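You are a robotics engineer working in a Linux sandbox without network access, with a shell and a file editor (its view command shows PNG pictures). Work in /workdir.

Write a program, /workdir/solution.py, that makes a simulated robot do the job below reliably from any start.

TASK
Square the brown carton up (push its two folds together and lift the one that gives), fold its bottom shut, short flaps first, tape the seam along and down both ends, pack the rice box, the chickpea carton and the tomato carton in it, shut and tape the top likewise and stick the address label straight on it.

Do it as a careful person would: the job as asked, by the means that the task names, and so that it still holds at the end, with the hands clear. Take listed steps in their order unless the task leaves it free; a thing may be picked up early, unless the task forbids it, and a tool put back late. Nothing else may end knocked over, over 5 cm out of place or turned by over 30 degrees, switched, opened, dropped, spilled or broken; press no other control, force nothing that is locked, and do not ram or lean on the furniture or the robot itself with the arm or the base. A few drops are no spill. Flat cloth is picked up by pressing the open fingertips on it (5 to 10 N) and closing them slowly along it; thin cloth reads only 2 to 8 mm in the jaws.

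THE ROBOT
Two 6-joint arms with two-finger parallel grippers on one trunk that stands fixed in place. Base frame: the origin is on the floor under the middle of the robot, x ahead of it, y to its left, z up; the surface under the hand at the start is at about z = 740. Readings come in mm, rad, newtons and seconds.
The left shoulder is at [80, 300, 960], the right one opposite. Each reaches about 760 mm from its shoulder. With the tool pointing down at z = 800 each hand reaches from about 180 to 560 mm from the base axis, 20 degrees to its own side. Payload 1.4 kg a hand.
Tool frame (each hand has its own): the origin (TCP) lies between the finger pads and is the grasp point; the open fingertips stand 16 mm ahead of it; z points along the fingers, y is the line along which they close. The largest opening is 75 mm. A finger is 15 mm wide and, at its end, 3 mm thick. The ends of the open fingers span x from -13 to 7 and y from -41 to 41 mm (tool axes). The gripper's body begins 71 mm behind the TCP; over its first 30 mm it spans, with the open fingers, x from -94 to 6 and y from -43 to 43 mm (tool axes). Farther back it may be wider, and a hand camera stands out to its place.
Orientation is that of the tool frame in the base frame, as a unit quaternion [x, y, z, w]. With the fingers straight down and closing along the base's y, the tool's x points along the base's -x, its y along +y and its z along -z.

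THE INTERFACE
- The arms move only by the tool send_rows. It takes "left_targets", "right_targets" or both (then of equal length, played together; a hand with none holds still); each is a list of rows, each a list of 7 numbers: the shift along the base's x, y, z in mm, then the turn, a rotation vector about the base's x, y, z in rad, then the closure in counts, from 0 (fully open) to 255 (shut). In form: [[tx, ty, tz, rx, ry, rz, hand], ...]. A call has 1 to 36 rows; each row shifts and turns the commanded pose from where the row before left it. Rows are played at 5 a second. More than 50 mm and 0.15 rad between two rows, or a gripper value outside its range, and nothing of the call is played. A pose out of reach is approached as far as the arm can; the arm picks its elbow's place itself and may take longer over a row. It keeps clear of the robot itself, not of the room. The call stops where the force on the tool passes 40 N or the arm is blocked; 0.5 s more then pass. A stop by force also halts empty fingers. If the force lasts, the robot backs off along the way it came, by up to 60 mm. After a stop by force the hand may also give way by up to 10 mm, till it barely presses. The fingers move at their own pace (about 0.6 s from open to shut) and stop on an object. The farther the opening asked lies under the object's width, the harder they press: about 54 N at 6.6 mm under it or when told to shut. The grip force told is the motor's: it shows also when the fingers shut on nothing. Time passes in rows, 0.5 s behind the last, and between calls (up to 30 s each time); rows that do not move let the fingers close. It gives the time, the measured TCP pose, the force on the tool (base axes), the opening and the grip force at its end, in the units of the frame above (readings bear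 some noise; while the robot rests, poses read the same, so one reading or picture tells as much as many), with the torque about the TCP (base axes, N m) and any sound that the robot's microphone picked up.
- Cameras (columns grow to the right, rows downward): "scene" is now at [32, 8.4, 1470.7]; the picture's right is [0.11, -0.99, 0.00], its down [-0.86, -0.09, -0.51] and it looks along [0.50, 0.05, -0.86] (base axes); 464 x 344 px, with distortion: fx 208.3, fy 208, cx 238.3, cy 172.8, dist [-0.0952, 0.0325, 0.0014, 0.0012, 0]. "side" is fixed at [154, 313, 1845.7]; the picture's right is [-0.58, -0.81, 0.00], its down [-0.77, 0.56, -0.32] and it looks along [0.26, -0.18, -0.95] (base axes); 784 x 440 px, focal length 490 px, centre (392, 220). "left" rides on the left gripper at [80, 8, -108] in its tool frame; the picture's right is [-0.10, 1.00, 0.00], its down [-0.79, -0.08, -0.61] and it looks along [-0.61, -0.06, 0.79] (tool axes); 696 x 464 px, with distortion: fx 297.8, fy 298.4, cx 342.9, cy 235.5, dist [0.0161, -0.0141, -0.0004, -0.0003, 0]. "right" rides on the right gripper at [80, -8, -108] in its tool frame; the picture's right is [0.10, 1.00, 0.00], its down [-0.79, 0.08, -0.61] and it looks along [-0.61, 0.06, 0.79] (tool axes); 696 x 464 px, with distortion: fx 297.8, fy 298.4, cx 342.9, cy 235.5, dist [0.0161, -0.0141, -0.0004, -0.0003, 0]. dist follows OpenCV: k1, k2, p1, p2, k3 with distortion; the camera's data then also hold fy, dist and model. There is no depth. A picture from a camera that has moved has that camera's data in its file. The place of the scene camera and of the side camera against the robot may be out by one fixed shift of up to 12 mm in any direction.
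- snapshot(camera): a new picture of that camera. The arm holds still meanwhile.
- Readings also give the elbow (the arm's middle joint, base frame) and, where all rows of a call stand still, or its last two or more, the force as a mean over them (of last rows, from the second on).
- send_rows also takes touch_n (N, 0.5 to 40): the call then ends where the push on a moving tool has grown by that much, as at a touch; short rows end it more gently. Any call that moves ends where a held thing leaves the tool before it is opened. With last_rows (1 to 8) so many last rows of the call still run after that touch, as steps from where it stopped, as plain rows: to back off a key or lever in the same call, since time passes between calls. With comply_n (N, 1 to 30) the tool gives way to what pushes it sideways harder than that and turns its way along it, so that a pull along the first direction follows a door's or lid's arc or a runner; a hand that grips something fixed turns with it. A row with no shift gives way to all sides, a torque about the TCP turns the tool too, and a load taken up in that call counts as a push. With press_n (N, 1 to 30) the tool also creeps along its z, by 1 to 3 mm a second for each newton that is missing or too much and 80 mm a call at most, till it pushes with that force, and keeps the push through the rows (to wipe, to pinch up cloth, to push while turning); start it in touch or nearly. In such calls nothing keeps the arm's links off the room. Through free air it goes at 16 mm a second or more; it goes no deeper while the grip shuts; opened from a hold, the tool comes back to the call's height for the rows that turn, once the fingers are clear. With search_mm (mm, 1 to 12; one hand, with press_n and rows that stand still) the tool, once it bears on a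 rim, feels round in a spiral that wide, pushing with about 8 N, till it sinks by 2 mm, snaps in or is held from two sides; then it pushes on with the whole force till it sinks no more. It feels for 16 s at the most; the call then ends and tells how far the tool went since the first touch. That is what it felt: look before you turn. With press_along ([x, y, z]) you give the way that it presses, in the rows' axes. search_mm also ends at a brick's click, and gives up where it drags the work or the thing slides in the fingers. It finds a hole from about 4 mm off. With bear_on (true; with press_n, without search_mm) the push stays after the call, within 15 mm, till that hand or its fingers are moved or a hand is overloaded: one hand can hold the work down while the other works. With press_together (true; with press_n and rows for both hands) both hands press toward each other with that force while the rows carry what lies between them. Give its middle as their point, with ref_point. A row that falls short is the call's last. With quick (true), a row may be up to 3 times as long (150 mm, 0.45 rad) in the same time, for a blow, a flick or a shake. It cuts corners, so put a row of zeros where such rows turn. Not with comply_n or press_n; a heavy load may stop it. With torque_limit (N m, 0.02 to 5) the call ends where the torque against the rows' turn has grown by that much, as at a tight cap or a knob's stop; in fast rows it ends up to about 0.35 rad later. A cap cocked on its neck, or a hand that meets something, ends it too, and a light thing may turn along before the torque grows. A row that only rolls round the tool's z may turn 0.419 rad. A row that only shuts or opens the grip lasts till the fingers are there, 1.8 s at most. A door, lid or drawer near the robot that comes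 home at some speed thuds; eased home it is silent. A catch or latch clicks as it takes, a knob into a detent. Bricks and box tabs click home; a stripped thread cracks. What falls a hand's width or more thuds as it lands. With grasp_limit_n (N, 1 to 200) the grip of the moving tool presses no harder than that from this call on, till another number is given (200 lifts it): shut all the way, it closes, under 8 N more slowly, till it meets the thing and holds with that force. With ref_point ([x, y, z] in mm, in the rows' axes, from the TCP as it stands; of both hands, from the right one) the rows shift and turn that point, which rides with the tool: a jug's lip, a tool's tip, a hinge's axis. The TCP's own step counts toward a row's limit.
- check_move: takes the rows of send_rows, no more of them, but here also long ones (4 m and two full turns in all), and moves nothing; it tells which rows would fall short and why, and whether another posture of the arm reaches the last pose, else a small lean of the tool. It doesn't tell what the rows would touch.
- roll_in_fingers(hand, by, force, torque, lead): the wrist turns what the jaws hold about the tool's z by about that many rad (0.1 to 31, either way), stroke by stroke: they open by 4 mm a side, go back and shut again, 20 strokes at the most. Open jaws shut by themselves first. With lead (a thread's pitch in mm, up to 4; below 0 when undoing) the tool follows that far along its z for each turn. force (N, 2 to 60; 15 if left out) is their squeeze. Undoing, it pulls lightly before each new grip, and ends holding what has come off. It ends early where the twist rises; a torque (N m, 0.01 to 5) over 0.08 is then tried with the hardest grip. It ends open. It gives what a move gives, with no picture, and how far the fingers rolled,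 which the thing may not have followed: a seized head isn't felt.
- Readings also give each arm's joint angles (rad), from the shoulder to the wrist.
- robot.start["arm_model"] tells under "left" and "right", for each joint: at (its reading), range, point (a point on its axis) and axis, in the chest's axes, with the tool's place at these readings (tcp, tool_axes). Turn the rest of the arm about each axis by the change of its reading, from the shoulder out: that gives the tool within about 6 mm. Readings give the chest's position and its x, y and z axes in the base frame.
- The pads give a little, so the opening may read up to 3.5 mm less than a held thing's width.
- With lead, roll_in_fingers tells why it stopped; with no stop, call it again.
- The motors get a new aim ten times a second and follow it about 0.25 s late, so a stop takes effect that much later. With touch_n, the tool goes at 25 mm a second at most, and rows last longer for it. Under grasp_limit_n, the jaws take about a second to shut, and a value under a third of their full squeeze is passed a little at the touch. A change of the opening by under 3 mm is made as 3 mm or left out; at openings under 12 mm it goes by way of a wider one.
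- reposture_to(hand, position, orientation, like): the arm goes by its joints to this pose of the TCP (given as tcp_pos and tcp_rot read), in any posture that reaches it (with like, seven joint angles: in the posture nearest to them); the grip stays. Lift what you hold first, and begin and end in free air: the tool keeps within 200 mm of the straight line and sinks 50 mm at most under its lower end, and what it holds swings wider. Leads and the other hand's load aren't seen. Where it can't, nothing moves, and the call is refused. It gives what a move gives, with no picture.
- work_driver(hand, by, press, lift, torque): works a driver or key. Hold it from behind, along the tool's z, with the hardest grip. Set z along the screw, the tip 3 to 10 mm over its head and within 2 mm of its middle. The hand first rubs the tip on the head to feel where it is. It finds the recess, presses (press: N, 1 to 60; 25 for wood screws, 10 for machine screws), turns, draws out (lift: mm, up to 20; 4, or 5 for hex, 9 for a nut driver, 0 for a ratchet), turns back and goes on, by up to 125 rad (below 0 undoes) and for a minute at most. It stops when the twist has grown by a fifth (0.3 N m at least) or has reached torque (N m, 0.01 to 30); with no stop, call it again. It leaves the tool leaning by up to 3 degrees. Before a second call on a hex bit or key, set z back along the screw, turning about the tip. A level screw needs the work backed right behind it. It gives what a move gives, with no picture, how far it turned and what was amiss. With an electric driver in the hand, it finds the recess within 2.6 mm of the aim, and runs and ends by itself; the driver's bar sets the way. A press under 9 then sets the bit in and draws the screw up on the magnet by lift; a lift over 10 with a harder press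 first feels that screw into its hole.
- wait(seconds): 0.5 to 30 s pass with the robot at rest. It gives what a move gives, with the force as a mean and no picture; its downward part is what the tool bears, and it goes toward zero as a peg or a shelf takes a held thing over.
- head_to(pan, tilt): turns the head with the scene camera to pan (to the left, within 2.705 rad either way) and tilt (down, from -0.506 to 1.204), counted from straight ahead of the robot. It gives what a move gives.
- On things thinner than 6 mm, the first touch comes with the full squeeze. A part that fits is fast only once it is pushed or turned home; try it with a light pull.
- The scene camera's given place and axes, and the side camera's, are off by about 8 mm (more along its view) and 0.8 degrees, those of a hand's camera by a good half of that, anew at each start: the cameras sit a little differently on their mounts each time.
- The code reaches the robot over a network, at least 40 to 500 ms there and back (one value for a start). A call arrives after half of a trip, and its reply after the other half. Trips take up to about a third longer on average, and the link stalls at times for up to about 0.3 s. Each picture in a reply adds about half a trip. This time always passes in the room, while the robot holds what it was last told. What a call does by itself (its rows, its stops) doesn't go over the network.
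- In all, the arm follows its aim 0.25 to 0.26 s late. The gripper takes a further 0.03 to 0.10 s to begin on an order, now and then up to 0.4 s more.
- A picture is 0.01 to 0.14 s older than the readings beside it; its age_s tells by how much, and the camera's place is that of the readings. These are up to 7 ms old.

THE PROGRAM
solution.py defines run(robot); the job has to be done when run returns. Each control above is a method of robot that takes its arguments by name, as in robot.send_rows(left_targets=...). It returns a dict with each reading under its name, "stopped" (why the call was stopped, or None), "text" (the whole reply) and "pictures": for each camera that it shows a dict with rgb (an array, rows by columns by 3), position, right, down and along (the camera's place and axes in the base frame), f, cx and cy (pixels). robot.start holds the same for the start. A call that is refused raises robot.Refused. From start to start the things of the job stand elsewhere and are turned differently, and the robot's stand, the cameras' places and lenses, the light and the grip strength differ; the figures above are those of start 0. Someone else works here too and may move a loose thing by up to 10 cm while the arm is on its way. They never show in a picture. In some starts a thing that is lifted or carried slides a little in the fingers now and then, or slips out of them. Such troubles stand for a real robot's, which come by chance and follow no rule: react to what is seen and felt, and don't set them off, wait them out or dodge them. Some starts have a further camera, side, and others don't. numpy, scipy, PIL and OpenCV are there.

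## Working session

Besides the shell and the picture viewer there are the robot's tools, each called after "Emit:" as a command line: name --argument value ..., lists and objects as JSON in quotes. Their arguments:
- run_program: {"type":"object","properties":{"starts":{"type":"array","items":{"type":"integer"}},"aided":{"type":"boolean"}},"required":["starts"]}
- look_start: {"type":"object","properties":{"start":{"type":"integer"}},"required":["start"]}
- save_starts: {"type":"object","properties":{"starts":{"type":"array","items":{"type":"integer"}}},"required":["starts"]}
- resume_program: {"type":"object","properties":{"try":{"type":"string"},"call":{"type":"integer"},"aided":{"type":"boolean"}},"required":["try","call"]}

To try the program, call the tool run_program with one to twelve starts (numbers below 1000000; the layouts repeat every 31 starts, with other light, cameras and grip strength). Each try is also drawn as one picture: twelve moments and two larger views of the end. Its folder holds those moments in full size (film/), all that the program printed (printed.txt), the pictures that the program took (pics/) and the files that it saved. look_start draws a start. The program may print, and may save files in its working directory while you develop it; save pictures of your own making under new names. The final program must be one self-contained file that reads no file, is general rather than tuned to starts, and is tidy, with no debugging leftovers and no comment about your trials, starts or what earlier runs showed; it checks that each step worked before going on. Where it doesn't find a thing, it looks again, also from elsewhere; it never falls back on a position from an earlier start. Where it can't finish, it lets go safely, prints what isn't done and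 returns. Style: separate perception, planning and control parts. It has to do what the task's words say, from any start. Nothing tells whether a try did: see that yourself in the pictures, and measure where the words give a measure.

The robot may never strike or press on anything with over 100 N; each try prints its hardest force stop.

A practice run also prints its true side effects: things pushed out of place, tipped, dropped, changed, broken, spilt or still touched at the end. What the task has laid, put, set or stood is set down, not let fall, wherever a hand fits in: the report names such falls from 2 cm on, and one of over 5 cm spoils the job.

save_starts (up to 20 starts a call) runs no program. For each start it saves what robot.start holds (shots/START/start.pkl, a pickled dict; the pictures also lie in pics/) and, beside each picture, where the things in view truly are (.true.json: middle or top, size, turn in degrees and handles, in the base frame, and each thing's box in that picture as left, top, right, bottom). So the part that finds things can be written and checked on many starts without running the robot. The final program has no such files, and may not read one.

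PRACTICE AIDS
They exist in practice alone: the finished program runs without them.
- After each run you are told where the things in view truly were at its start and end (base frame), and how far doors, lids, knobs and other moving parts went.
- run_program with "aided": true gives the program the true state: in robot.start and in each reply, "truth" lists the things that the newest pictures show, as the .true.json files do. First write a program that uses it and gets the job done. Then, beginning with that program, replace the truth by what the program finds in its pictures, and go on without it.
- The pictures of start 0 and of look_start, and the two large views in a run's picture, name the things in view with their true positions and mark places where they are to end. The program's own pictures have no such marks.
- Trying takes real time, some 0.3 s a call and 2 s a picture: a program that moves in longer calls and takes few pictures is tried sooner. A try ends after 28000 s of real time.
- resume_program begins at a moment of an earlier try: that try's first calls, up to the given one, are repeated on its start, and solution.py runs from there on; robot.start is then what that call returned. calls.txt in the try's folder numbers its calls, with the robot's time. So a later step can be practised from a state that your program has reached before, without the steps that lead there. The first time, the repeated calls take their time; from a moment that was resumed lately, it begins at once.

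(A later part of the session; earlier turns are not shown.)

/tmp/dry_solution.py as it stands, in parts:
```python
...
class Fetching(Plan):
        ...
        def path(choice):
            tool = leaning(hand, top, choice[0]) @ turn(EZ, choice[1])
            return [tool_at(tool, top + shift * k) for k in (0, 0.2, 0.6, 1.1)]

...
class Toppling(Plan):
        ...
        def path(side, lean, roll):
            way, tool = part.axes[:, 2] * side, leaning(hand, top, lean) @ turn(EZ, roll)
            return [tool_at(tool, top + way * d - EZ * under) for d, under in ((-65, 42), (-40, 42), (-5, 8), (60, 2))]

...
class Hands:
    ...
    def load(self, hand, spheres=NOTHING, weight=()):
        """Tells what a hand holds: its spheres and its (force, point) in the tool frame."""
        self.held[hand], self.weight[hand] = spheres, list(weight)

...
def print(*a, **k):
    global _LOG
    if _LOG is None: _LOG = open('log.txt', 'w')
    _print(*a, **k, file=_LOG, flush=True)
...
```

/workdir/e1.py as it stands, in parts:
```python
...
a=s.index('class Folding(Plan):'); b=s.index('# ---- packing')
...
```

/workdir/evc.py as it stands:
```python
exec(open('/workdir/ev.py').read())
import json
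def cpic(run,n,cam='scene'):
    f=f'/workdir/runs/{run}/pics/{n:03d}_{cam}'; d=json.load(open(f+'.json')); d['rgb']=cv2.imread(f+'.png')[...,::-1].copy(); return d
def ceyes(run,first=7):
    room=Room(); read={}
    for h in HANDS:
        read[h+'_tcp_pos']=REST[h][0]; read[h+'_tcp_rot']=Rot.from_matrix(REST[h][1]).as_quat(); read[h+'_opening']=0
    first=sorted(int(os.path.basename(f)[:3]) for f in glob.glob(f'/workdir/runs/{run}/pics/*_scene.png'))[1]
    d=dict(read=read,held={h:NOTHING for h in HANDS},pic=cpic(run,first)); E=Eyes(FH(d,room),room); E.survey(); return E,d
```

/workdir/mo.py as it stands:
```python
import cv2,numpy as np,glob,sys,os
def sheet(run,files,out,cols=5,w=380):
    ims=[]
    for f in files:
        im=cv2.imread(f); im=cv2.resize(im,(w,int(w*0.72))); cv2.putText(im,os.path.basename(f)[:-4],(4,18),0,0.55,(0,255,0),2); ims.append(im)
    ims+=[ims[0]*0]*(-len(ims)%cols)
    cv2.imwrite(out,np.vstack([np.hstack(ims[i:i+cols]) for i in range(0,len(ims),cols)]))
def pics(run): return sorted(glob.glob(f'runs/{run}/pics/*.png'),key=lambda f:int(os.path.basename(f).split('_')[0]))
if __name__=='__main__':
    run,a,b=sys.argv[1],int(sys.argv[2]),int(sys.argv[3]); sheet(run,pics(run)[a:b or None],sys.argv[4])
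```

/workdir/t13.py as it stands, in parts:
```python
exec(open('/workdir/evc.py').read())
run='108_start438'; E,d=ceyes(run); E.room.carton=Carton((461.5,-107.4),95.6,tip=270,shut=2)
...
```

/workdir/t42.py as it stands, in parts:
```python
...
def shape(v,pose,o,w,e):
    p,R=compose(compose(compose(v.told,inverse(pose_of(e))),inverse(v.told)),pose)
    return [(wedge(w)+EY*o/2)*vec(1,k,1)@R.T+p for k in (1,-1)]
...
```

Emit:
run_program --starts '[455,456,457,458,459,460,462,463,464,471]'

```text
start 455: the program ran to its end; ended at 1286 s after 618 calls; force stops 0; side effects: none; picture: runs/109_start455/film.png
truly, at the start (base frame, mm): brown carton middle [475.0, 42.0, 742.0], turned -95.0 degrees; rice box middle [429.0, 337.0, 760.0], turned 175.0 degrees; brown carton inside top [431.0, 46.0, 828.0], turned -95.0 degrees; chickpea carton middle [481.0, 252.0, 761.0], turned 6.0 degrees; tomato carton middle [356.0, -520.0, 759.0], turned 80.0 degrees; address label middle [635.0, 267.0, 815.0], turned -123.0 degrees; brown carton back bottom flap middle [367.0, -119.0, 752.0], turned to 0.0 degrees (shut 90.0, open 0.0); brown carton left bottom flap middle [389.0, 85.0, 749.0], turned to 0.0 degrees (shut 90.0, open 0.0); brown carton front bottom flap middle [382.0, 50.0, 742.0], turned to 0.0 degrees (shut 90.0, open 0.0); brown carton left wall middle [479.0, 77.0, 749.0], turned to 2.0 degrees (shut 90.0, open 0.0); brown carton back wall middle [461.0, -127.0, 752.0], turned to 178.0 degrees (shut 90.0, open 0.0); brown carton left top flap middle [568.0, 70.0, 749.0], turned to 0.0 degrees (shut 90.0, open 0.0); brown carton front top flap middle [569.0, 34.0, 742.0], turned to 0.0 degrees (shut 90.0, open 0.0); label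 feeder middle [656.0, 253.0, 777.0], turned -123.0 degrees; brown carton back top flap middle [554.0, -135.0, 752.0], turned to 0.0 degrees (shut 90.0, open 0.0); red tape gun middle [471.0, -345.0, 769.0], turned -13.0 degrees
truly, at the end (base frame, mm): rice box middle [512.0, -145.0, 767.0], turned 94.0 degrees; brown carton inside top [466.0, -111.0, 748.0], turned -86.0 degrees; chickpea carton middle [432.0, -144.0, 767.0], turned -83.0 degrees; tomato carton middle [470.0, -144.0, 807.0], turned -82.0 degrees; address label middle [439.0, -126.0, 845.0], turned -174.0 degrees
truly, parts that move: brown carton back bottom flap turns from 90 (shut) to 0 (open) degrees: 0 at the start, -3 to 90.4 on the way, 90 at the end; brown carton left bottom flap turns from 90 (shut) to 0 (open) degrees: 0 at the start, 0 to 172 on the way, 90.6 at the end; brown carton front bottom flap turns from 90 (shut) to 0 (open) degrees: 0 at the start, -1.5 to 90.5 on the way, 90 at the end; brown carton left wall turns from 90 (shut) to 0 (open) degrees: 2 at the start, 2 to 135 on the way, 87.8 at the end; brown carton back wall turns from 90 (shut) to 0 (open) degrees: 178 at the start, 45 to 178 on the way, 92.2 at the end; brown carton left top flap turns from 90 (shut) to 0 (open) degrees: 0 at the start, -111.2 to 172 on the way, 95.8 at the end; brown carton front top flap turns from 90 (shut) to 0 (open) degrees: 0 at the start, -4.6 to 90.3 on the way, 90.1 at the end; brown carton back top flap turns from 90 (shut) to 0 (open) degrees: 0 at the start, -0.8 to 90.3 on the way, 90.2 at the end

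start 456: the program ran to its end; ended at 1140 s after 564 calls; force stops 0; side effects: none; picture: runs/109_start456/film.png
truly, at the start (base frame, mm): brown carton middle [506.0, 90.0, 742.0], turned -83.0 degrees; rice box middle [521.0, 387.0, 760.0], turned -166.0 degrees; brown carton inside top [462.0, 85.0, 828.0], turned -83.0 degrees; chickpea carton middle [478.0, 285.0, 761.0], turned 11.0 degrees; tomato carton middle [485.0, -436.0, 759.0], turned -102.0 degrees; address label middle [674.0, 339.0, 815.0], turned -94.0 degrees; brown carton back bottom flap middle [433.0, -90.0, 752.0], turned to 0.0 degrees (shut 90.0, open 0.0); brown carton front bottom flap middle [413.0, 79.0, 742.0], turned to 0.0 degrees (shut 90.0, open 0.0); brown carton back wall middle [526.0, -79.0, 752.0], turned to 178.0 degrees (shut 90.0, open 0.0); brown carton left bottom flap middle [413.0, 114.0, 749.0], turned to 0.0 degrees (shut 90.0, open 0.0); brown carton left wall middle [502.0, 125.0, 749.0], turned to 2.0 degrees (shut 90.0, open 0.0); red tape gun middle [517.0, -261.0, 769.0], turned -14.0 degrees; brown carton back top flap middle [619.0, -67.0, 752.0], turned to 0.0 degrees (shut 90.0, open 0.0); brown carton front top flap middle [599.0, 101.0, 742.0], turned to 0.0 degrees (shut 90.0, open 0.0); brown carton left top flap middle [591.0, 136.0, 749.0], turned to 0.0 degrees (shut 90.0, open 0.0)
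truly, at the end (base frame, mm): rice box middle [500.0, -70.0, 767.0], turned 89.0 degrees; brown carton inside top [455.0, -24.0, 748.0], turned -92.0 degrees; chickpea carton middle [414.0, -67.0, 768.0], turned -91.0 degrees; tomato carton middle [463.0, -72.0, 807.0], turned -86.0 degrees; address label middle [423.0, -29.0, 845.0], turned -180.0 degrees
truly, parts that move: brown carton back bottom flap turns from 90 (shut) to 0 (open) degrees: 0 at the start, 0 to 90.4 on the way, 90 at the end; brown carton front bottom flap turns from 90 (shut) to 0 (open) degrees: 0 at the start, -1 to 90.4 on the way, 90 at the end; brown carton back wall turns from 90 (shut) to 0 (open) degrees: 178 at the start, 45 to 178 on the way, 92.2 at the end; brown carton left bottom flap turns from 90 (shut) to 0 (open) degrees: 0 at the start, 0 to 172 on the way, 89.7 at the end; brown carton left wall turns from 90 (shut) to 0 (open) degrees: 2 at the start, 2 to 135 on the way, 87.8 at the end; brown carton back top flap turns from 90 (shut) to 0 (open) degrees: 0 at the start, -1 to 90.3 on the way, 89.9 at the end; brown carton front top flap turns from 90 (shut) to 0 (open) degrees: 0 at the start, -0.9 to 90.3 on the way, 89.7 at the end; brown carton left top flap turns from 90 (shut) to 0 (open) degrees: 0 at the start, -100.8 to 172 on the way, 94 at the end

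start 457: the program ran to its end; ended at 1364 s after 595 calls; force stops 0; side effects: none; picture: runs/109_start457/film.png
truly, at the start (base frame, mm): brown carton middle [438.0, 2.0, 742.0], turned -90.0 degrees; rice box middle [480.0, 380.0, 760.0], turned -14.0 degrees; brown carton inside top [394.0, 2.0, 828.0], turned -90.0 degrees; chickpea carton middle [414.0, 197.0, 761.0], turned -1.0 degrees; tomato carton middle [440.0, -492.0, 759.0], turned -17.0 degrees; address label middle [639.0, 257.0, 815.0], turned -129.0 degrees; brown carton back bottom flap middle [345.0, -168.0, 752.0], turned to 0.0 degrees (shut 90.0, open 0.0); brown carton front bottom flap middle [344.0, 2.0, 742.0], turned to 0.0 degrees (shut 90.0, open 0.0); brown carton back wall middle [438.0, -168.0, 752.0], turned to 178.0 degrees (shut 90.0, open 0.0); brown carton left bottom flap middle [348.0, 37.0, 749.0], turned to 0.0 degrees (shut 90.0, open 0.0); brown carton left wall middle [438.0, 37.0, 749.0], turned to 2.0 degrees (shut 90.0, open 0.0); brown carton back top flap middle [532.0, -168.0, 752.0], turned to 0.0 degrees (shut 90.0, open 0.0); brown carton left top flap middle [528.0, 37.0, 749.0], turned to 0.0 degrees (shut 90.0, open 0.0); brown carton front top flap middle [532.0, 2.0, 742.0], turned to 0.0 degrees (shut 90.0, open 0.0); label feeder middle [659.0, 241.0, 777.0], turned -129.0 degrees; red tape gun middle [556.0, -351.0, 769.0], turned -4.0 degrees
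truly, at the end (base frame, mm): rice box middle [511.0, -158.0, 767.0], turned 97.0 degrees; brown carton inside top [459.0, -109.0, 748.0], turned -84.0 degrees; chickpea carton middle [424.0, -165.0, 768.0], turned -86.0 degrees; tomato carton middle [468.0, -154.0, 807.0], turned 96.0 degrees; address label middle [423.0, -121.0, 845.0], turned -174.0 degrees
truly, parts that move: brown carton back bottom flap turns from 90 (shut) to 0 (open) degrees: 0 at the start, 0 to 90.4 on the way, 90 at the end; brown carton front bottom flap turns from 90 (shut) to 0 (open) degrees: 0 at the start, -1.5 to 90.4 on the way, 90 at the end; brown carton back wall turns from 90 (shut) to 0 (open) degrees: 178 at the start, 45 to 178 on the way, 92.2 at the end; brown carton left bottom flap turns from 90 (shut) to 0 (open) degrees: 0 at the start, 0 to 172 on the way, 89.7 at the end; brown carton left wall turns from 90 (shut) to 0 (open) degrees: 2 at the start, 2 to 135 on the way, 87.8 at the end; brown carton back top flap turns from 90 (shut) to 0 (open) degrees: 0 at the start, -0.9 to 90.3 on the way, 90.1 at the end; brown carton left top flap turns from 90 (shut) to 0 (open) degrees: 0 at the start, -98.7 to 170.2 on the way, 92.8 at the end; brown carton front top flap turns from 90 (shut) to 0 (open) degrees: 0 at the start, -1.7 to 90.3 on the way, 90.1 at the end

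start 458: the program ran to its end; ended at 1278 s after 566 calls; force stops 0; side effects: none; picture: runs/109_start458/film.png
truly, at the start (base frame, mm): brown carton middle [442.0, 89.0, 742.0], turned -84.0 degrees; rice box middle [411.0, 440.0, 760.0], turned -60.0 degrees; brown carton inside top [397.0, 84.0, 828.0], turned -84.0 degrees; chickpea carton middle [384.0, 294.0, 761.0], turned 23.0 degrees; tomato carton middle [401.0, -453.0, 759.0], turned 43.0 degrees; address label middle [606.0, 314.0, 815.0], turned -94.0 degrees; brown carton back bottom flap middle [367.0, -90.0, 752.0], turned to 0.0 degrees (shut 90.0, open 0.0); brown carton front bottom flap middle [348.0, 79.0, 742.0], turned to 0.0 degrees (shut 90.0, open 0.0); brown carton back wall middle [461.0, -80.0, 752.0], turned to 178.0 degrees (shut 90.0, open 0.0); brown carton left bottom flap middle [348.0, 114.0, 749.0], turned to 0.0 degrees (shut 90.0, open 0.0); brown carton left wall middle [438.0, 124.0, 749.0], turned to 2.0 degrees (shut 90.0, open 0.0); brown carton back top flap middle [554.0, -69.0, 752.0], turned to 0.0 degrees (shut 90.0, open 0.0); brown carton front top flap middle [535.0, 100.0, 742.0], turned to 0.0 degrees (shut 90.0, open 0.0); brown carton left top flap middle [527.0, 134.0, 749.0], turned to 0.0 degrees (shut 90.0, open 0.0); red tape gun middle [542.0, -264.0, 769.0], turned -5.0 degrees
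truly, at the end (base frame, mm): rice box middle [499.0, -81.0, 767.0], turned -92.0 degrees; brown carton inside top [457.0, -29.0, 748.0], turned -92.0 degrees; chickpea carton middle [416.0, -81.0, 768.0], turned -92.0 degrees; tomato carton middle [455.0, -84.0, 807.0], turned -94.0 degrees; address label middle [417.0, -36.0, 845.0], turned 179.0 degrees
truly, parts that move: brown carton back bottom flap turns from 90 (shut) to 0 (open) degrees: 0 at the start, 0 to 90.4 on the way, 90 at the end; brown carton front bottom flap turns from 90 (shut) to 0 (open) degrees: 0 at the start, -1.9 to 90.4 on the way, 90 at the end; brown carton back wall turns from 90 (shut) to 0 (open) degrees: 178 at the start, 45 to 178 on the way, 92.2 at the end; brown carton left bottom flap turns from 90 (shut) to 0 (open) degrees: 0 at the start, 0 to 172 on the way, 89.7 at the end; brown carton left wall turns from 90 (shut) to 0 (open) degrees: 2 at the start, 2 to 135 on the way, 87.8 at the end; brown carton back top flap turns from 90 (shut) to 0 (open) degrees: 0 at the start, -1.8 to 90.3 on the way, 89.8 at the end; brown carton front top flap turns from 90 (shut) to 0 (open) degrees: 0 at the start, -1.2 to 90.3 on the way, 89.9 at the end; brown carton left top flap turns from 90 (shut) to 0 (open) degrees: 0 at the start, -102.1 to 171.8 on the way, 93.9 at the end

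start 459: the program ran to its end; ended at 1436 s after 571 calls; force stops 0; side effects: none; picture: runs/109_start459/film.png
truly, at the start (base frame, mm): brown carton middle [415.0, 57.0, 742.0], turned -90.0 degrees; rice box middle [338.0, 437.0, 760.0], turned 72.0 degrees; brown carton inside top [370.0, 57.0, 828.0], turned -90.0 degrees; chickpea carton middle [383.0, 301.0, 761.0], turned 18.0 degrees; tomato carton middle [363.0, -470.0, 759.0], turned -106.0 degrees; address label middle [520.0, 308.0, 815.0], turned -90.0 degrees; brown carton back bottom flap middle [321.0, -112.0, 752.0], turned to 0.0 degrees (shut 90.0, open 0.0); brown carton left bottom flap middle [325.0, 93.0, 749.0], turned to 0.0 degrees (shut 90.0, open 0.0); brown carton front bottom flap middle [321.0, 57.0, 742.0], turned to 0.0 degrees (shut 90.0, open 0.0); brown carton left wall middle [415.0, 93.0, 749.0], turned to 2.0 degrees (shut 90.0, open 0.0); brown carton back wall middle [415.0, -112.0, 752.0], turned to 178.0 degrees (shut 90.0, open 0.0); brown carton left top flap middle [505.0, 93.0, 749.0], turned to 0.0 degrees (shut 90.0, open 0.0); label feeder middle [546.0, 307.0, 777.0], turned -90.0 degrees; brown carton front top flap middle [509.0, 57.0, 742.0], turned to 0.0 degrees (shut 90.0, open 0.0); brown carton back top flap middle [509.0, -112.0, 752.0], turned to 0.0 degrees (shut 90.0, open 0.0); red tape gun middle [444.0, -327.0, 769.0], turned 0.0 degrees
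truly, at the end (base frame, mm): rice box middle [498.0, -128.0, 767.0], turned -90.0 degrees; chickpea carton middle [421.0, -130.0, 768.0], turned -90.0 degrees; tomato carton middle [465.0, -147.0, 807.0], turned 90.0 degrees; address label middle [433.0, -94.0, 846.0], turned -176.0 degrees
truly, parts that move: brown carton back bottom flap turns from 90 (shut) to 0 (open) degrees: 0 at the start, -3.6 to 90.5 on the way, 90 at the end; brown carton left bottom flap turns from 90 (shut) to 0 (open) degrees: 0 at the start, 0 to 172 on the way, 90.5 at the end; brown carton front bottom flap turns from 90 (shut) to 0 (open) degrees: 0 at the start, 0 to 90.5 on the way, 90 at the end; brown carton left wall turns from 90 (shut) to 0 (open) degrees: 2 at the start, 2 to 135 on the way, 87.8 at the end; brown carton back wall turns from 90 (shut) to 0 (open) degrees: 178 at the start, 45 to 178 on the way, 92.2 at the end; brown carton left top flap turns from 90 (shut) to 0 (open) degrees: 0 at the start, -105.5 to 172 on the way, 96.1 at the end; brown carton front top flap turns from 90 (shut) to 0 (open) degrees: 0 at the start, -3.9 to 90.3 on the way, 90.1 at the end; brown carton back top flap turns from 90 (shut) to 0 (open) degrees: 0 at the start, 0 to 90.3 on the way, 90 at the end

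start 460: the program ran to its end; ended at 1225 s after 590 calls; force stops 0; side effects: none; picture: runs/109_start460/film.png
truly, at the start (base frame, mm): brown carton middle [423.0, 56.0, 742.0], turned -82.0 degrees; rice box middle [349.0, 397.0, 760.0], turned 175.0 degrees; brown carton inside top [378.0, 50.0, 828.0], turned -82.0 degrees; chickpea carton middle [351.0, 290.0, 761.0], turned 156.0 degrees; tomato carton middle [335.0, -463.0, 759.0], turned -138.0 degrees; address label middle [564.0, 332.0, 815.0], turned -73.0 degrees; brown carton front bottom flap middle [330.0, 43.0, 742.0], turned to 0.0 degrees (shut 90.0, open 0.0); brown carton back bottom flap middle [353.0, -125.0, 752.0], turned to 0.0 degrees (shut 90.0, open 0.0); brown carton left bottom flap middle [329.0, 79.0, 749.0], turned to 0.0 degrees (shut 90.0, open 0.0); brown carton back wall middle [445.0, -112.0, 752.0], turned to 178.0 degrees (shut 90.0, open 0.0); brown carton left wall middle [418.0, 91.0, 749.0], turned to 2.0 degrees (shut 90.0, open 0.0); brown carton front top flap middle [516.0, 68.0, 742.0], turned to 0.0 degrees (shut 90.0, open 0.0); brown carton left top flap middle [507.0, 103.0, 749.0], turned to 0.0 degrees (shut 90.0, open 0.0); brown carton back top flap middle [538.0, -100.0, 752.0], turned to 0.0 degrees (shut 90.0, open 0.0); red tape gun middle [408.0, -299.0, 769.0], turned 2.0 degrees; label feeder middle [589.0, 339.0, 777.0], turned -73.0 degrees
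truly, at the end (base frame, mm): rice box middle [498.0, -112.0, 767.0], turned 93.0 degrees; brown carton inside top [453.0, -60.0, 748.0], turned -91.0 degrees; chickpea carton middle [413.0, -107.0, 768.0], turned 93.0 degrees; tomato carton middle [458.0, -114.0, 807.0], turned 90.0 degrees; address label middle [419.0, -60.0, 845.0], turned -175.0 degrees
truly, parts that move: brown carton front bottom flap turns from 90 (shut) to 0 (open) degrees: 0 at the start, 0 to 90.3 on the way, 90 at the end; brown carton back bottom flap turns from 90 (shut) to 0 (open) degrees: 0 at the start, -0.9 to 90.4 on the way, 90 at the end; brown carton left bottom flap turns from 90 (shut) to 0 (open) degrees: 0 at the start, 0 to 172 on the way, 89.7 at the end; brown carton back wall turns from 90 (shut) to 0 (open) degrees: 178 at the start, 45 to 178 on the way, 92.1 at the end; brown carton left wall turns from 90 (shut) to 0 (open) degrees: 2 at the start, 2 to 135 on the way, 87.9 at the end; brown carton front top flap turns from 90 (shut) to 0 (open) degrees: 0 at the start, -1.7 to 90.3 on the way, 90.1 at the end; brown carton left top flap turns from 90 (shut) to 0 (open) degrees: 0 at the start, -95.3 to 172 on the way, 94.3 at the end; brown carton back top flap turns from 90 (shut) to 0 (open) degrees: 0 at the start, -1.3 to 90.3 on the way, 90.1 at the end

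start 462: the program ran to its end; ended at 1268 s after 572 calls; force stops 0; side effects: none; picture: runs/109_start462/film.png
truly, at the start (base frame, mm): brown carton middle [483.0, 121.0, 742.0], turned -84.0 degrees; rice box middle [471.0, 448.0, 760.0], turned -110.0 degrees; brown carton inside top [439.0, 117.0, 828.0], turned -84.0 degrees; chickpea carton middle [430.0, 322.0, 761.0], turned 8.0 degrees; tomato carton middle [459.0, -484.0, 759.0], turned 90.0 degrees; address label middle [669.0, 275.0, 815.0], turned -60.0 degrees; brown carton back bottom flap middle [407.0, -57.0, 752.0], turned to 0.0 degrees (shut 90.0, open 0.0); brown carton right bottom flap middle [415.0, -92.0, 745.0], turned to -0.0 degrees (shut 90.0, open 0.0); brown carton front bottom flap middle [390.0, 112.0, 742.0], turned to 0.0 degrees (shut 90.0, open 0.0); brown carton left bottom flap middle [390.0, 147.0, 749.0], turned to 0.0 degrees (shut 90.0, open 0.0); brown carton back wall middle [501.0, -48.0, 752.0], turned to 178.0 degrees (shut 90.0, open 0.0); brown carton left wall middle [480.0, 156.0, 749.0], turned to 2.0 degrees (shut 90.0, open 0.0); brown carton back top flap middle [594.0, -38.0, 752.0], turned to 0.0 degrees (shut 90.0, open 0.0); brown carton front top flap middle [576.0, 131.0, 742.0], turned to 0.0 degrees (shut 90.0, open 0.0); brown carton left top flap middle [569.0, 166.0, 749.0], turned to 0.0 degrees (shut 90.0, open 0.0)
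truly, at the end (base frame, mm): rice box middle [498.0, -141.0, 767.0], turned 90.0 degrees; brown carton inside top [447.0, -93.0, 748.0], turned -90.0 degrees; chickpea carton middle [413.0, -141.0, 768.0], turned -92.0 degrees; tomato carton middle [450.0, -146.0, 808.0], turned -93.0 degrees; address label middle [422.0, -110.0, 845.0], turned -179.0 degrees
truly, parts that move: brown carton back bottom flap turns from 90 (shut) to 0 (open) degrees: 0 at the start, 0 to 90.5 on the way, 90 at the end; brown carton right bottom flap turns from 90 (shut) to 0 (open) degrees: -0 at the start, -0 to 172 on the way, 89.7 at the end; brown carton front bottom flap turns from 90 (shut) to 0 (open) degrees: 0 at the start, -1.1 to 90.4 on the way, 90 at the end; brown carton left bottom flap turns from 90 (shut) to 0 (open) degrees: 0 at the start, 0 to 172 on the way, 89.7 at the end; brown carton back wall turns from 90 (shut) to 0 (open) degrees: 178 at the start, 45 to 178 on the way, 92.2 at the end; brown carton left wall turns from 90 (shut) to 0 (open) degrees: 2 at the start, 2 to 135 on the way, 87.8 at the end; brown carton back top flap turns from 90 (shut) to 0 (open) degrees: 0 at the start, -2 to 90.3 on the way, 89.8 at the end; brown carton front top flap turns from 90 (shut) to 0 (open) degrees: 0 at the start, -0.6 to 90.3 on the way, 90.1 at the end

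start 463: the program ran to its end; ended at 1285 s after 589 calls; force stops 0; side effects: none; picture: runs/109_start463/film.png
truly, at the start (base frame, mm): rice box middle [481.0, 478.0, 760.0], turned -51.0 degrees; brown carton inside top [470.0, 107.0, 828.0], turned -90.0 degrees; chickpea carton middle [492.0, 279.0, 761.0], turned -161.0 degrees; tomato carton middle [499.0, -459.0, 759.0], turned 177.0 degrees; address label middle [620.0, 358.0, 815.0], turned -90.0 degrees; brown carton back bottom flap middle [421.0, -62.0, 752.0], turned to 0.0 degrees (shut 90.0, open 0.0); brown carton right bottom flap middle [425.0, -98.0, 745.0], turned to -0.0 degrees (shut 90.0, open 0.0); brown carton front bottom flap middle [421.0, 107.0, 742.0], turned to 0.0 degrees (shut 90.0, open 0.0); brown carton left bottom flap middle [425.0, 143.0, 749.0], turned to 0.0 degrees (shut 90.0, open 0.0); brown carton back wall middle [515.0, -62.0, 752.0], turned to 178.0 degrees (shut 90.0, open 0.0); brown carton left wall middle [515.0, 143.0, 749.0], turned to 2.0 degrees (shut 90.0, open 0.0); brown carton back top flap middle [609.0, -62.0, 752.0], turned to 0.0 degrees (shut 90.0, open 0.0); brown carton front top flap middle [609.0, 107.0, 742.0], turned to 0.0 degrees (shut 90.0, open 0.0); brown carton left top flap middle [605.0, 143.0, 749.0], turned to 0.0 degrees (shut 90.0, open 0.0); red tape gun middle [544.0, -277.0, 769.0], turned 0.0 degrees
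truly, at the end (base frame, mm): rice box middle [496.0, -84.0, 767.0], turned -91.0 degrees; brown carton inside top [454.0, -45.0, 748.0], turned -92.0 degrees; chickpea carton middle [422.0, -85.0, 768.0], turned 84.0 degrees; tomato carton middle [460.0, -97.0, 807.0], turned -94.0 degrees; address label middle [425.0, -55.0, 845.0], turned 178.0 degrees
truly, parts that move: brown carton back bottom flap turns from 90 (shut) to 0 (open) degrees: 0 at the start, -0.9 to 90.4 on the way, 90 at the end; brown carton right bottom flap turns from 90 (shut) to 0 (open) degrees: -0 at the start, -0 to 172 on the way, 89.7 at the end; brown carton front bottom flap turns from 90 (shut) to 0 (open) degrees: 0 at the start, 0 to 90.5 on the way, 90 at the end; brown carton left bottom flap turns from 90 (shut) to 0 (open) degrees: 0 at the start, 0 to 172 on the way, 89.8 at the end; brown carton back wall turns from 90 (shut) to 0 (open) degrees: 178 at the start, 45 to 178 on the way, 92.3 at the end; brown carton left wall turns from 90 (shut) to 0 (open) degrees: 2 at the start, 2 to 135 on the way, 87.7 at the end; brown carton back top flap turns from 90 (shut) to 0 (open) degrees: 0 at the start, -0.1 to 90.3 on the way, 90.1 at the end; brown carton front top flap turns from 90 (shut) to 0 (open) degrees: 0 at the start, -3 to 90.3 on the way, 90.1 at the end

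start 464: the program ran to its end; ended at 1259 s after 550 calls; force stops 0; side effects: none; picture: runs/109_start464/film.png
truly, at the start (base frame, mm): brown carton middle [406.0, -41.0, 742.0], turned -91.0 degrees; rice box middle [463.0, 277.0, 760.0], turned -21.0 degrees; brown carton inside top [362.0, -40.0, 828.0], turned -91.0 degrees; chickpea carton middle [488.0, 154.0, 761.0], turned 158.0 degrees; tomato carton middle [375.0, -556.0, 759.0], turned -50.0 degrees; address label middle [629.0, 171.0, 815.0], turned -93.0 degrees; brown carton back bottom flap middle [308.0, -208.0, 752.0], turned to 0.0 degrees (shut 90.0, open 0.0); brown carton back wall middle [402.0, -211.0, 752.0], turned to 178.0 degrees (shut 90.0, open 0.0); brown carton back top flap middle [496.0, -213.0, 752.0], turned to 0.0 degrees (shut 90.0, open 0.0); brown carton front bottom flap middle [312.0, -39.0, 742.0], turned to 0.0 degrees (shut 90.0, open 0.0); brown carton left bottom flap middle [317.0, -4.0, 749.0], turned to 0.0 degrees (shut 90.0, open 0.0); brown carton left wall middle [407.0, -6.0, 749.0], turned to 2.0 degrees (shut 90.0, open 0.0); brown carton front top flap middle [500.0, -43.0, 742.0], turned to 0.0 degrees (shut 90.0, open 0.0); brown carton left top flap middle [497.0, -8.0, 749.0], turned to 0.0 degrees (shut 90.0, open 0.0); red tape gun middle [481.0, -393.0, 769.0], turned -11.0 degrees
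truly, at the end (base frame, mm): rice box middle [504.0, -153.0, 767.0], turned -84.0 degrees; brown carton inside top [456.0, -110.0, 748.0], turned -84.0 degrees; chickpea carton middle [422.0, -163.0, 768.0], turned 96.0 degrees; tomato carton middle [467.0, -156.0, 807.0], turned 96.0 degrees; address label middle [429.0, -121.0, 845.0], turned -172.0 degrees
truly, parts that move: brown carton back bottom flap turns from 90 (shut) to 0 (open) degrees: 0 at the start, -0.3 to 90.4 on the way, 90 at the end; brown carton back wall turns from 90 (shut) to 0 (open) degrees: 178 at the start, 45 to 178 on the way, 92.3 at the end; brown carton back top flap turns from 90 (shut) to 0 (open) degrees: 0 at the start, -17.4 to 90.3 on the way, 90 at the end; brown carton front bottom flap turns from 90 (shut) to 0 (open) degrees: 0 at the start, 0 to 90.4 on the way, 90 at the end; brown carton left bottom flap turns from 90 (shut) to 0 (open) degrees: 0 at the start, 0 to 172 on the way, 89.7 at the end; brown carton left wall turns from 90 (shut) to 0 (open) degrees: 2 at the start, 2 to 135 on the way, 87.7 at the end; brown carton front top flap turns from 90 (shut) to 0 (open) degrees: 0 at the start, -1.5 to 90.3 on the way, 90 at the end; brown carton left top flap turns from 90 (shut) to 0 (open) degrees: 0 at the start, -101.5 to 172 on the way, 94.8 at the end

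start 471: the program ran to its end; ended at 1275 s after 545 calls; force stops 0; side effects: none; picture: runs/109_start471/film.png
truly, at the start (base frame, mm): brown carton middle [447.0, 113.0, 742.0], turned -77.0 degrees; rice box middle [458.0, 475.0, 760.0], turned -9.0 degrees; brown carton inside top [404.0, 104.0, 828.0], turned -77.0 degrees; chickpea carton middle [458.0, 344.0, 761.0], turned 64.0 degrees; tomato carton middle [505.0, -454.0, 759.0], turned 26.0 degrees; address label middle [680.0, 339.0, 815.0], turned -105.0 degrees; brown carton back bottom flap middle [393.0, -73.0, 752.0], turned to 0.0 degrees (shut 90.0, open 0.0); brown carton front bottom flap middle [356.0, 93.0, 742.0], turned to 0.0 degrees (shut 90.0, open 0.0); brown carton left bottom flap middle [352.0, 128.0, 749.0], turned to 0.0 degrees (shut 90.0, open 0.0); brown carton back wall middle [484.0, -52.0, 752.0], turned to 178.0 degrees (shut 90.0, open 0.0); brown carton left wall middle [440.0, 148.0, 749.0], turned to 2.0 degrees (shut 90.0, open 0.0); brown carton back top flap middle [576.0, -32.0, 752.0], turned to 0.0 degrees (shut 90.0, open 0.0); brown carton front top flap middle [539.0, 134.0, 742.0], turned to 0.0 degrees (shut 90.0, open 0.0); brown carton left top flap middle [527.0, 167.0, 749.0], turned to 0.0 degrees (shut 90.0, open 0.0)
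truly, at the end (base frame, mm): rice box middle [507.0, -139.0, 767.0], turned -84.0 degrees; chickpea carton middle [422.0, -150.0, 768.0], turned -81.0 degrees; tomato carton middle [472.0, -163.0, 807.0], turned 94.0 degrees; address label middle [431.0, -114.0, 845.0], turned -175.0 degrees
truly, parts that move: brown carton back bottom flap turns from 90 (shut) to 0 (open) degrees: 0 at the start, -3.2 to 90.5 on the way, 90 at the end; brown carton front bottom flap turns from 90 (shut) to 0 (open) degrees: 0 at the start, 0 to 90.4 on the way, 90 at the end; brown carton left bottom flap turns from 90 (shut) to 0 (open) degrees: 0 at the start, 0 to 172 on the way, 90.6 at the end; brown carton back wall turns from 90 (shut) to 0 (open) degrees: 178 at the start, 45 to 178 on the way, 92.2 at the end; brown carton left wall turns from 90 (shut) to 0 (open) degrees: 2 at the start, 2 to 135 on the way, 87.8 at the end; brown carton back top flap turns from 90 (shut) to 0 (open) degrees: 0 at the start, -0.3 to 90.3 on the way, 90.2 at the end; brown carton front top flap turns from 90 (shut) to 0 (open) degrees: 0 at the start, -4.9 to 90.3 on the way, 90.2 at the end; brown carton left top flap turns from 90 (shut) to 0 (open) degrees: 0 at the start, -105.4 to 172 on the way, 96.6 at the end
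```

```bash
cd /workdir; cp solution.py clean_v15.py; cmp solution.py runs/109_start455/solution.py && echo same; cat runs/109_*/printed.txt; ls runs/109_start455/film; python3 - <<'E'
import cv2,glob
im=cv2.imread('runs/109_start455/film.png'); print(im.shape)
E
```

```text
same
00_0s.png
01_401s.png
02_658s.png
03_797s.png
04_858s.png
05_963s.png
06_1056s.png
07_1109s.png
08_1178s.png
09_1179s.png
10_1256s.png
11_1286s.png
(1000, 1280, 3)
```

View /workdir/runs/109_start455/film.png

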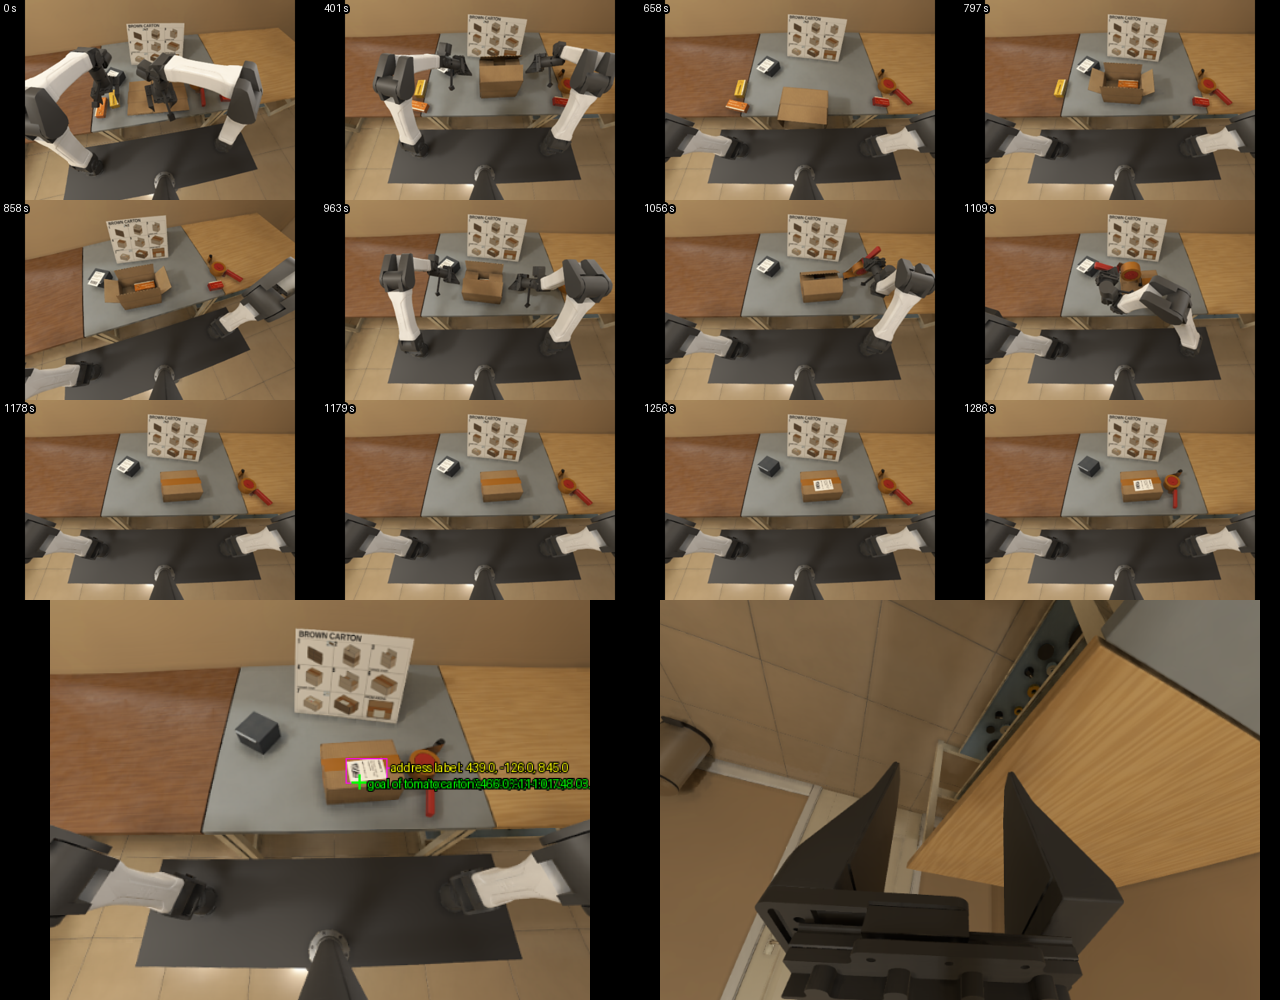

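```bash
cd /workdir && cat > t14.py <<'E'
import cv2,glob,json,os,numpy as np
from mo import pics
rows=[[],[],[],[]]
for r in sorted(glob.glob('runs/109_*')):
    run=os.path.basename(r); P=pics(run); S=[f for f in P if 'scene' in f]
    pan=lambda f: float(np.arctan2(*json.load(open(f[:-3]+'json'))['along'][1::-1]))
    odd=[(os.path.basename(f)[:3],round(pan(f),1)) for f in S[1:] if abs(pan(f))>0.15]
    print(run,odd)
    def tile(f,crop=None):
        im=cv2.imread(f)
        if crop: im=im[crop[0]:crop[1],crop[2]:crop[3]]
        im=cv2.resize(im,(380,260),interpolation=cv2.INTER_CUBIC); cv2.putText(im,run[-3:]+' '+os.path.basename(f)[:-4],(4,16),0,0.5,(0,255,0),2); return im
    rows[0].append(tile(S[-1],(90,220,170,360)))
    rows[1].append(tile([f for f in P if 'right' in f][-2]))
    rows[2].append(tile([f for f in P if 'left' in f][-1]))
for k,n in enumerate('abc'):
    cv2.imwrite(f'v/{n}.png',np.vstack([np.hstack(rows[k][:5]),np.hstack(rows[k][5:])]))
cv2.imwrite('v/b.png',np.vstack([cv2.imread('v/b.png'),cv2.imread('v/c.png')]))
E
python3 t14.py
```

```text
109_start455 [('406', 0.3), ('444', -0.3)]
109_start456 []
109_start457 [('453', -0.3)]
109_start458 [('376', -0.3)]
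109_start459 []
109_start460 [('042', 0.3)]
109_start462 [('198', -0.6), ('457', -0.6), ('588', -0.6)]
109_start463 [('068', -0.6), ('218', -0.6), ('290', -0.6), ('470', -0.6), ('538', -0.6), ('604', -0.6)]
109_start464 [('332', 0.3)]
109_start471 []
```

View /workdir/v/a.png

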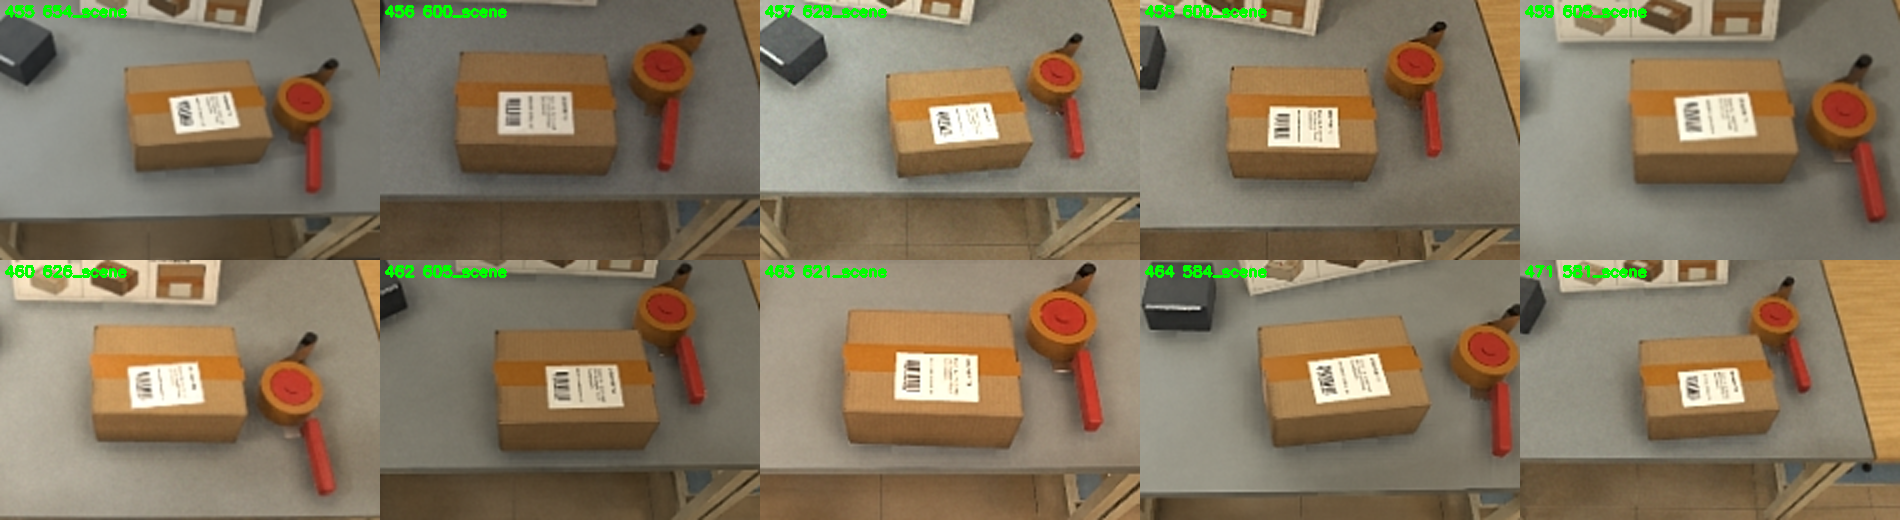

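View /workdir/v/b.png

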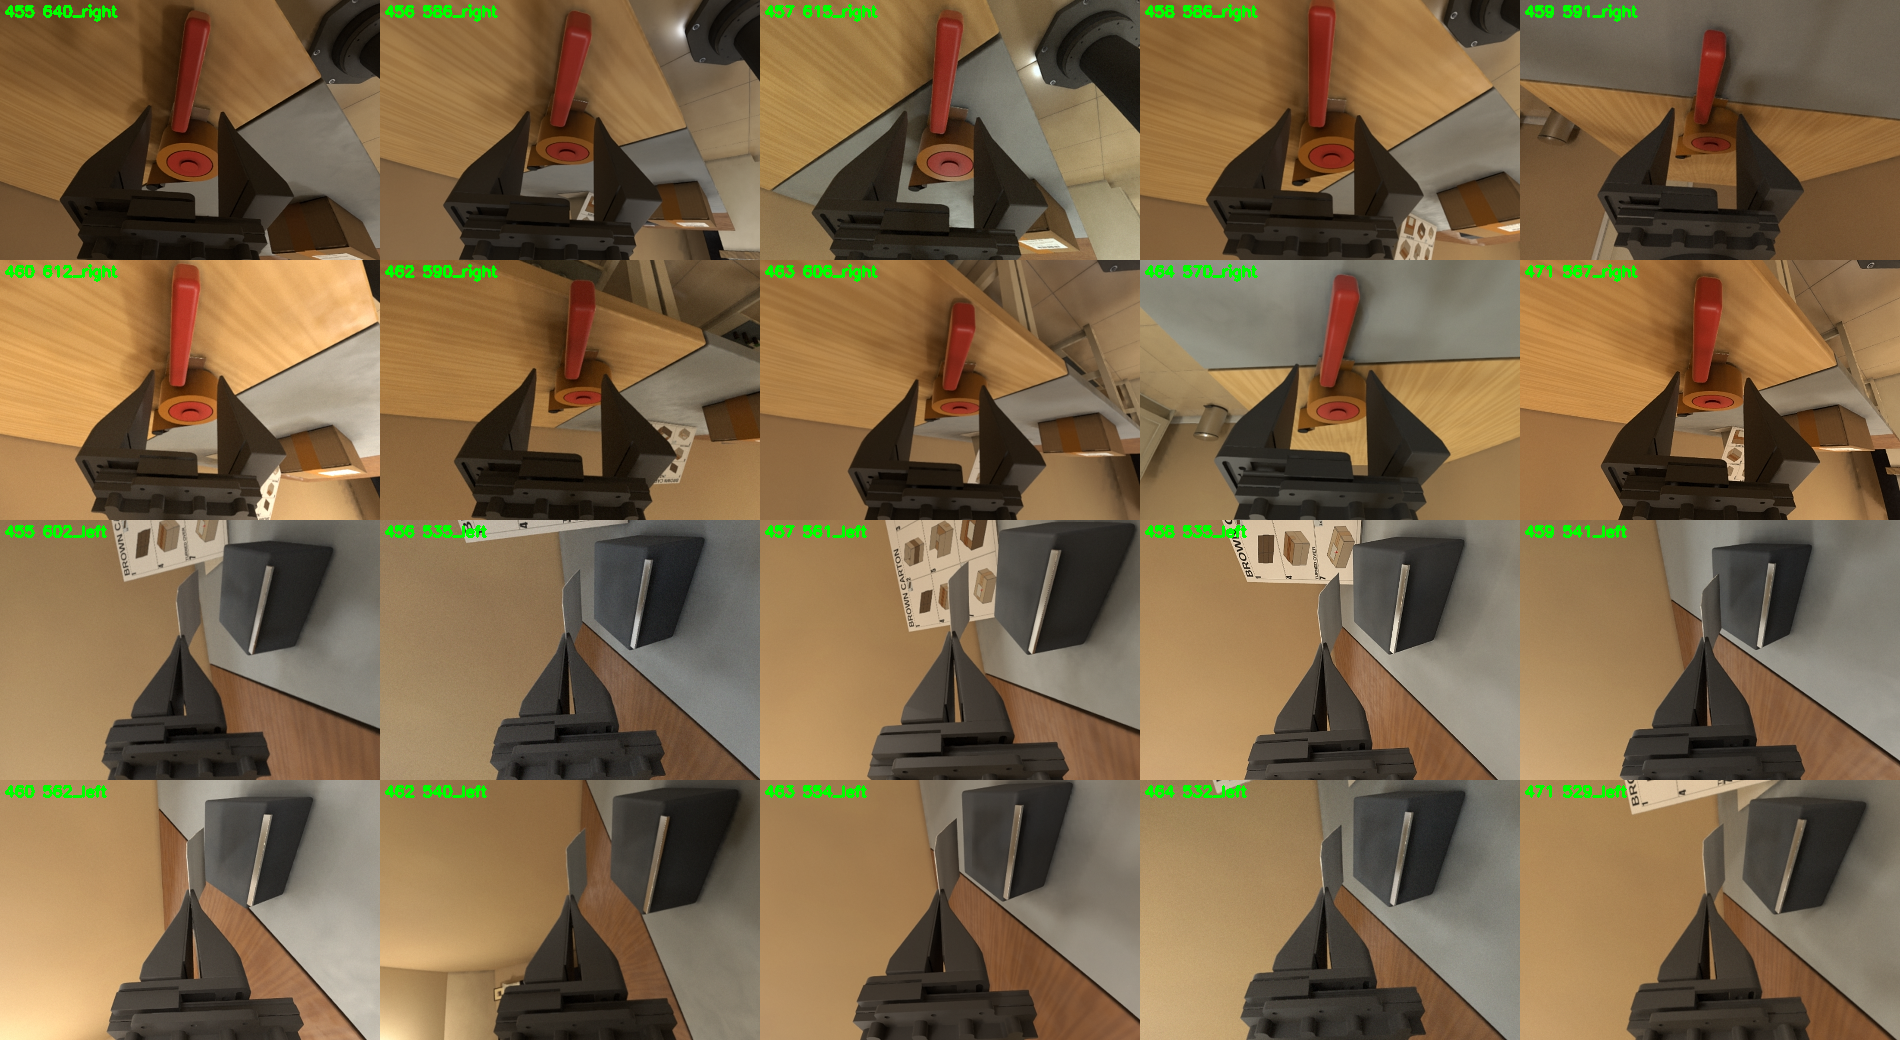

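```bash
cd /workdir && cat > t15.py <<'E'
exec(open('/workdir/evc.py').read())
from mo import pics
def tile(f,tag,crop=None,size=(316,232)):
    im=cv2.imread(f)
    if crop: im=im[max(crop[0],0):crop[1],max(crop[2],0):crop[3]]
    im=cv2.resize(im,size,interpolation=cv2.INTER_CUBIC); cv2.putText(im,tag+' '+os.path.basename(f)[:-4],(4,16),0,0.5,(0,255,0),2); return im
slips=[tile(f'runs/109_start{s}/pics/{n:03d}_scene.png',str(s),(30,260,70,400)) for s,n in ((455,406),(455,444),(457,453),(458,376),(460,42),(464,332))]
bottom=[];left=[]
for r in sorted(glob.glob('runs/109_*')):
    run=os.path.basename(r); P=pics(run); num=lambda f:int(os.path.basename(f)[:3])
    S=[f for f in P if 'scene' in f and 225<num(f)<345]
    def tape(f):
        im=cv2.imread(f)[110:185,175:330].astype(float); b,g,rr=np.moveaxis(im,-1,0); return np.sum((rr>2.6*b)&(g>0.45*rr)&(g<0.7*rr)&(rr>120))-0.5*np.sum(rr+g+b<200)
    bottom.append(tile(max(S,key=tape),run[-3:],(90,220,170,360),(379,260)))
    L=[f for f in P if 'left' in f and num(f)>290]
    left.append(tile(L[0],run[-3:],None,(379,260)))
pad=lambda im:np.pad(im,((0,0),(0,1896-im.shape[1]),(0,0)))
cv2.imwrite('v/a.png',np.vstack([pad(np.hstack(x)) for x in (slips,bottom[:5],bottom[5:],left[:5],left[5:])]))
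E
python3 t15.py; grep -n -i -E "start [0-9]|trial|earlier run|debug|print\(|open\(|pickle" solution.py; wc -l solution.py; python3 -m pyflakes solution.py 2>/dev/null | head; head -24 solution.py
```

```text
2740:            print("Not done: %s (%s)." % ("; ".join(name for name, _ in steps[k:]), failure))
2746:            print("Not done: %s (%s)." % (what, failure))
2746 solution.py
import contextlib
import copy
import itertools

import cv2
import numpy as np
from scipy.sparse.csgraph import dijkstra
from scipy.spatial.transform import Rotation as Rot

HANDS = ("left", "right")
SIDE = {"left": 1.0, "right": -1.0}
EX, EY, EZ = np.eye(3)
TABLE = 740.0
TIP = np.array([1.0, 0.0, 16.0])  # the fingertips in the tool frame


class Failure(Exception):
    """A step that could not be finished."""


class Dropped(Failure):
    """What a hand held has left it."""
```

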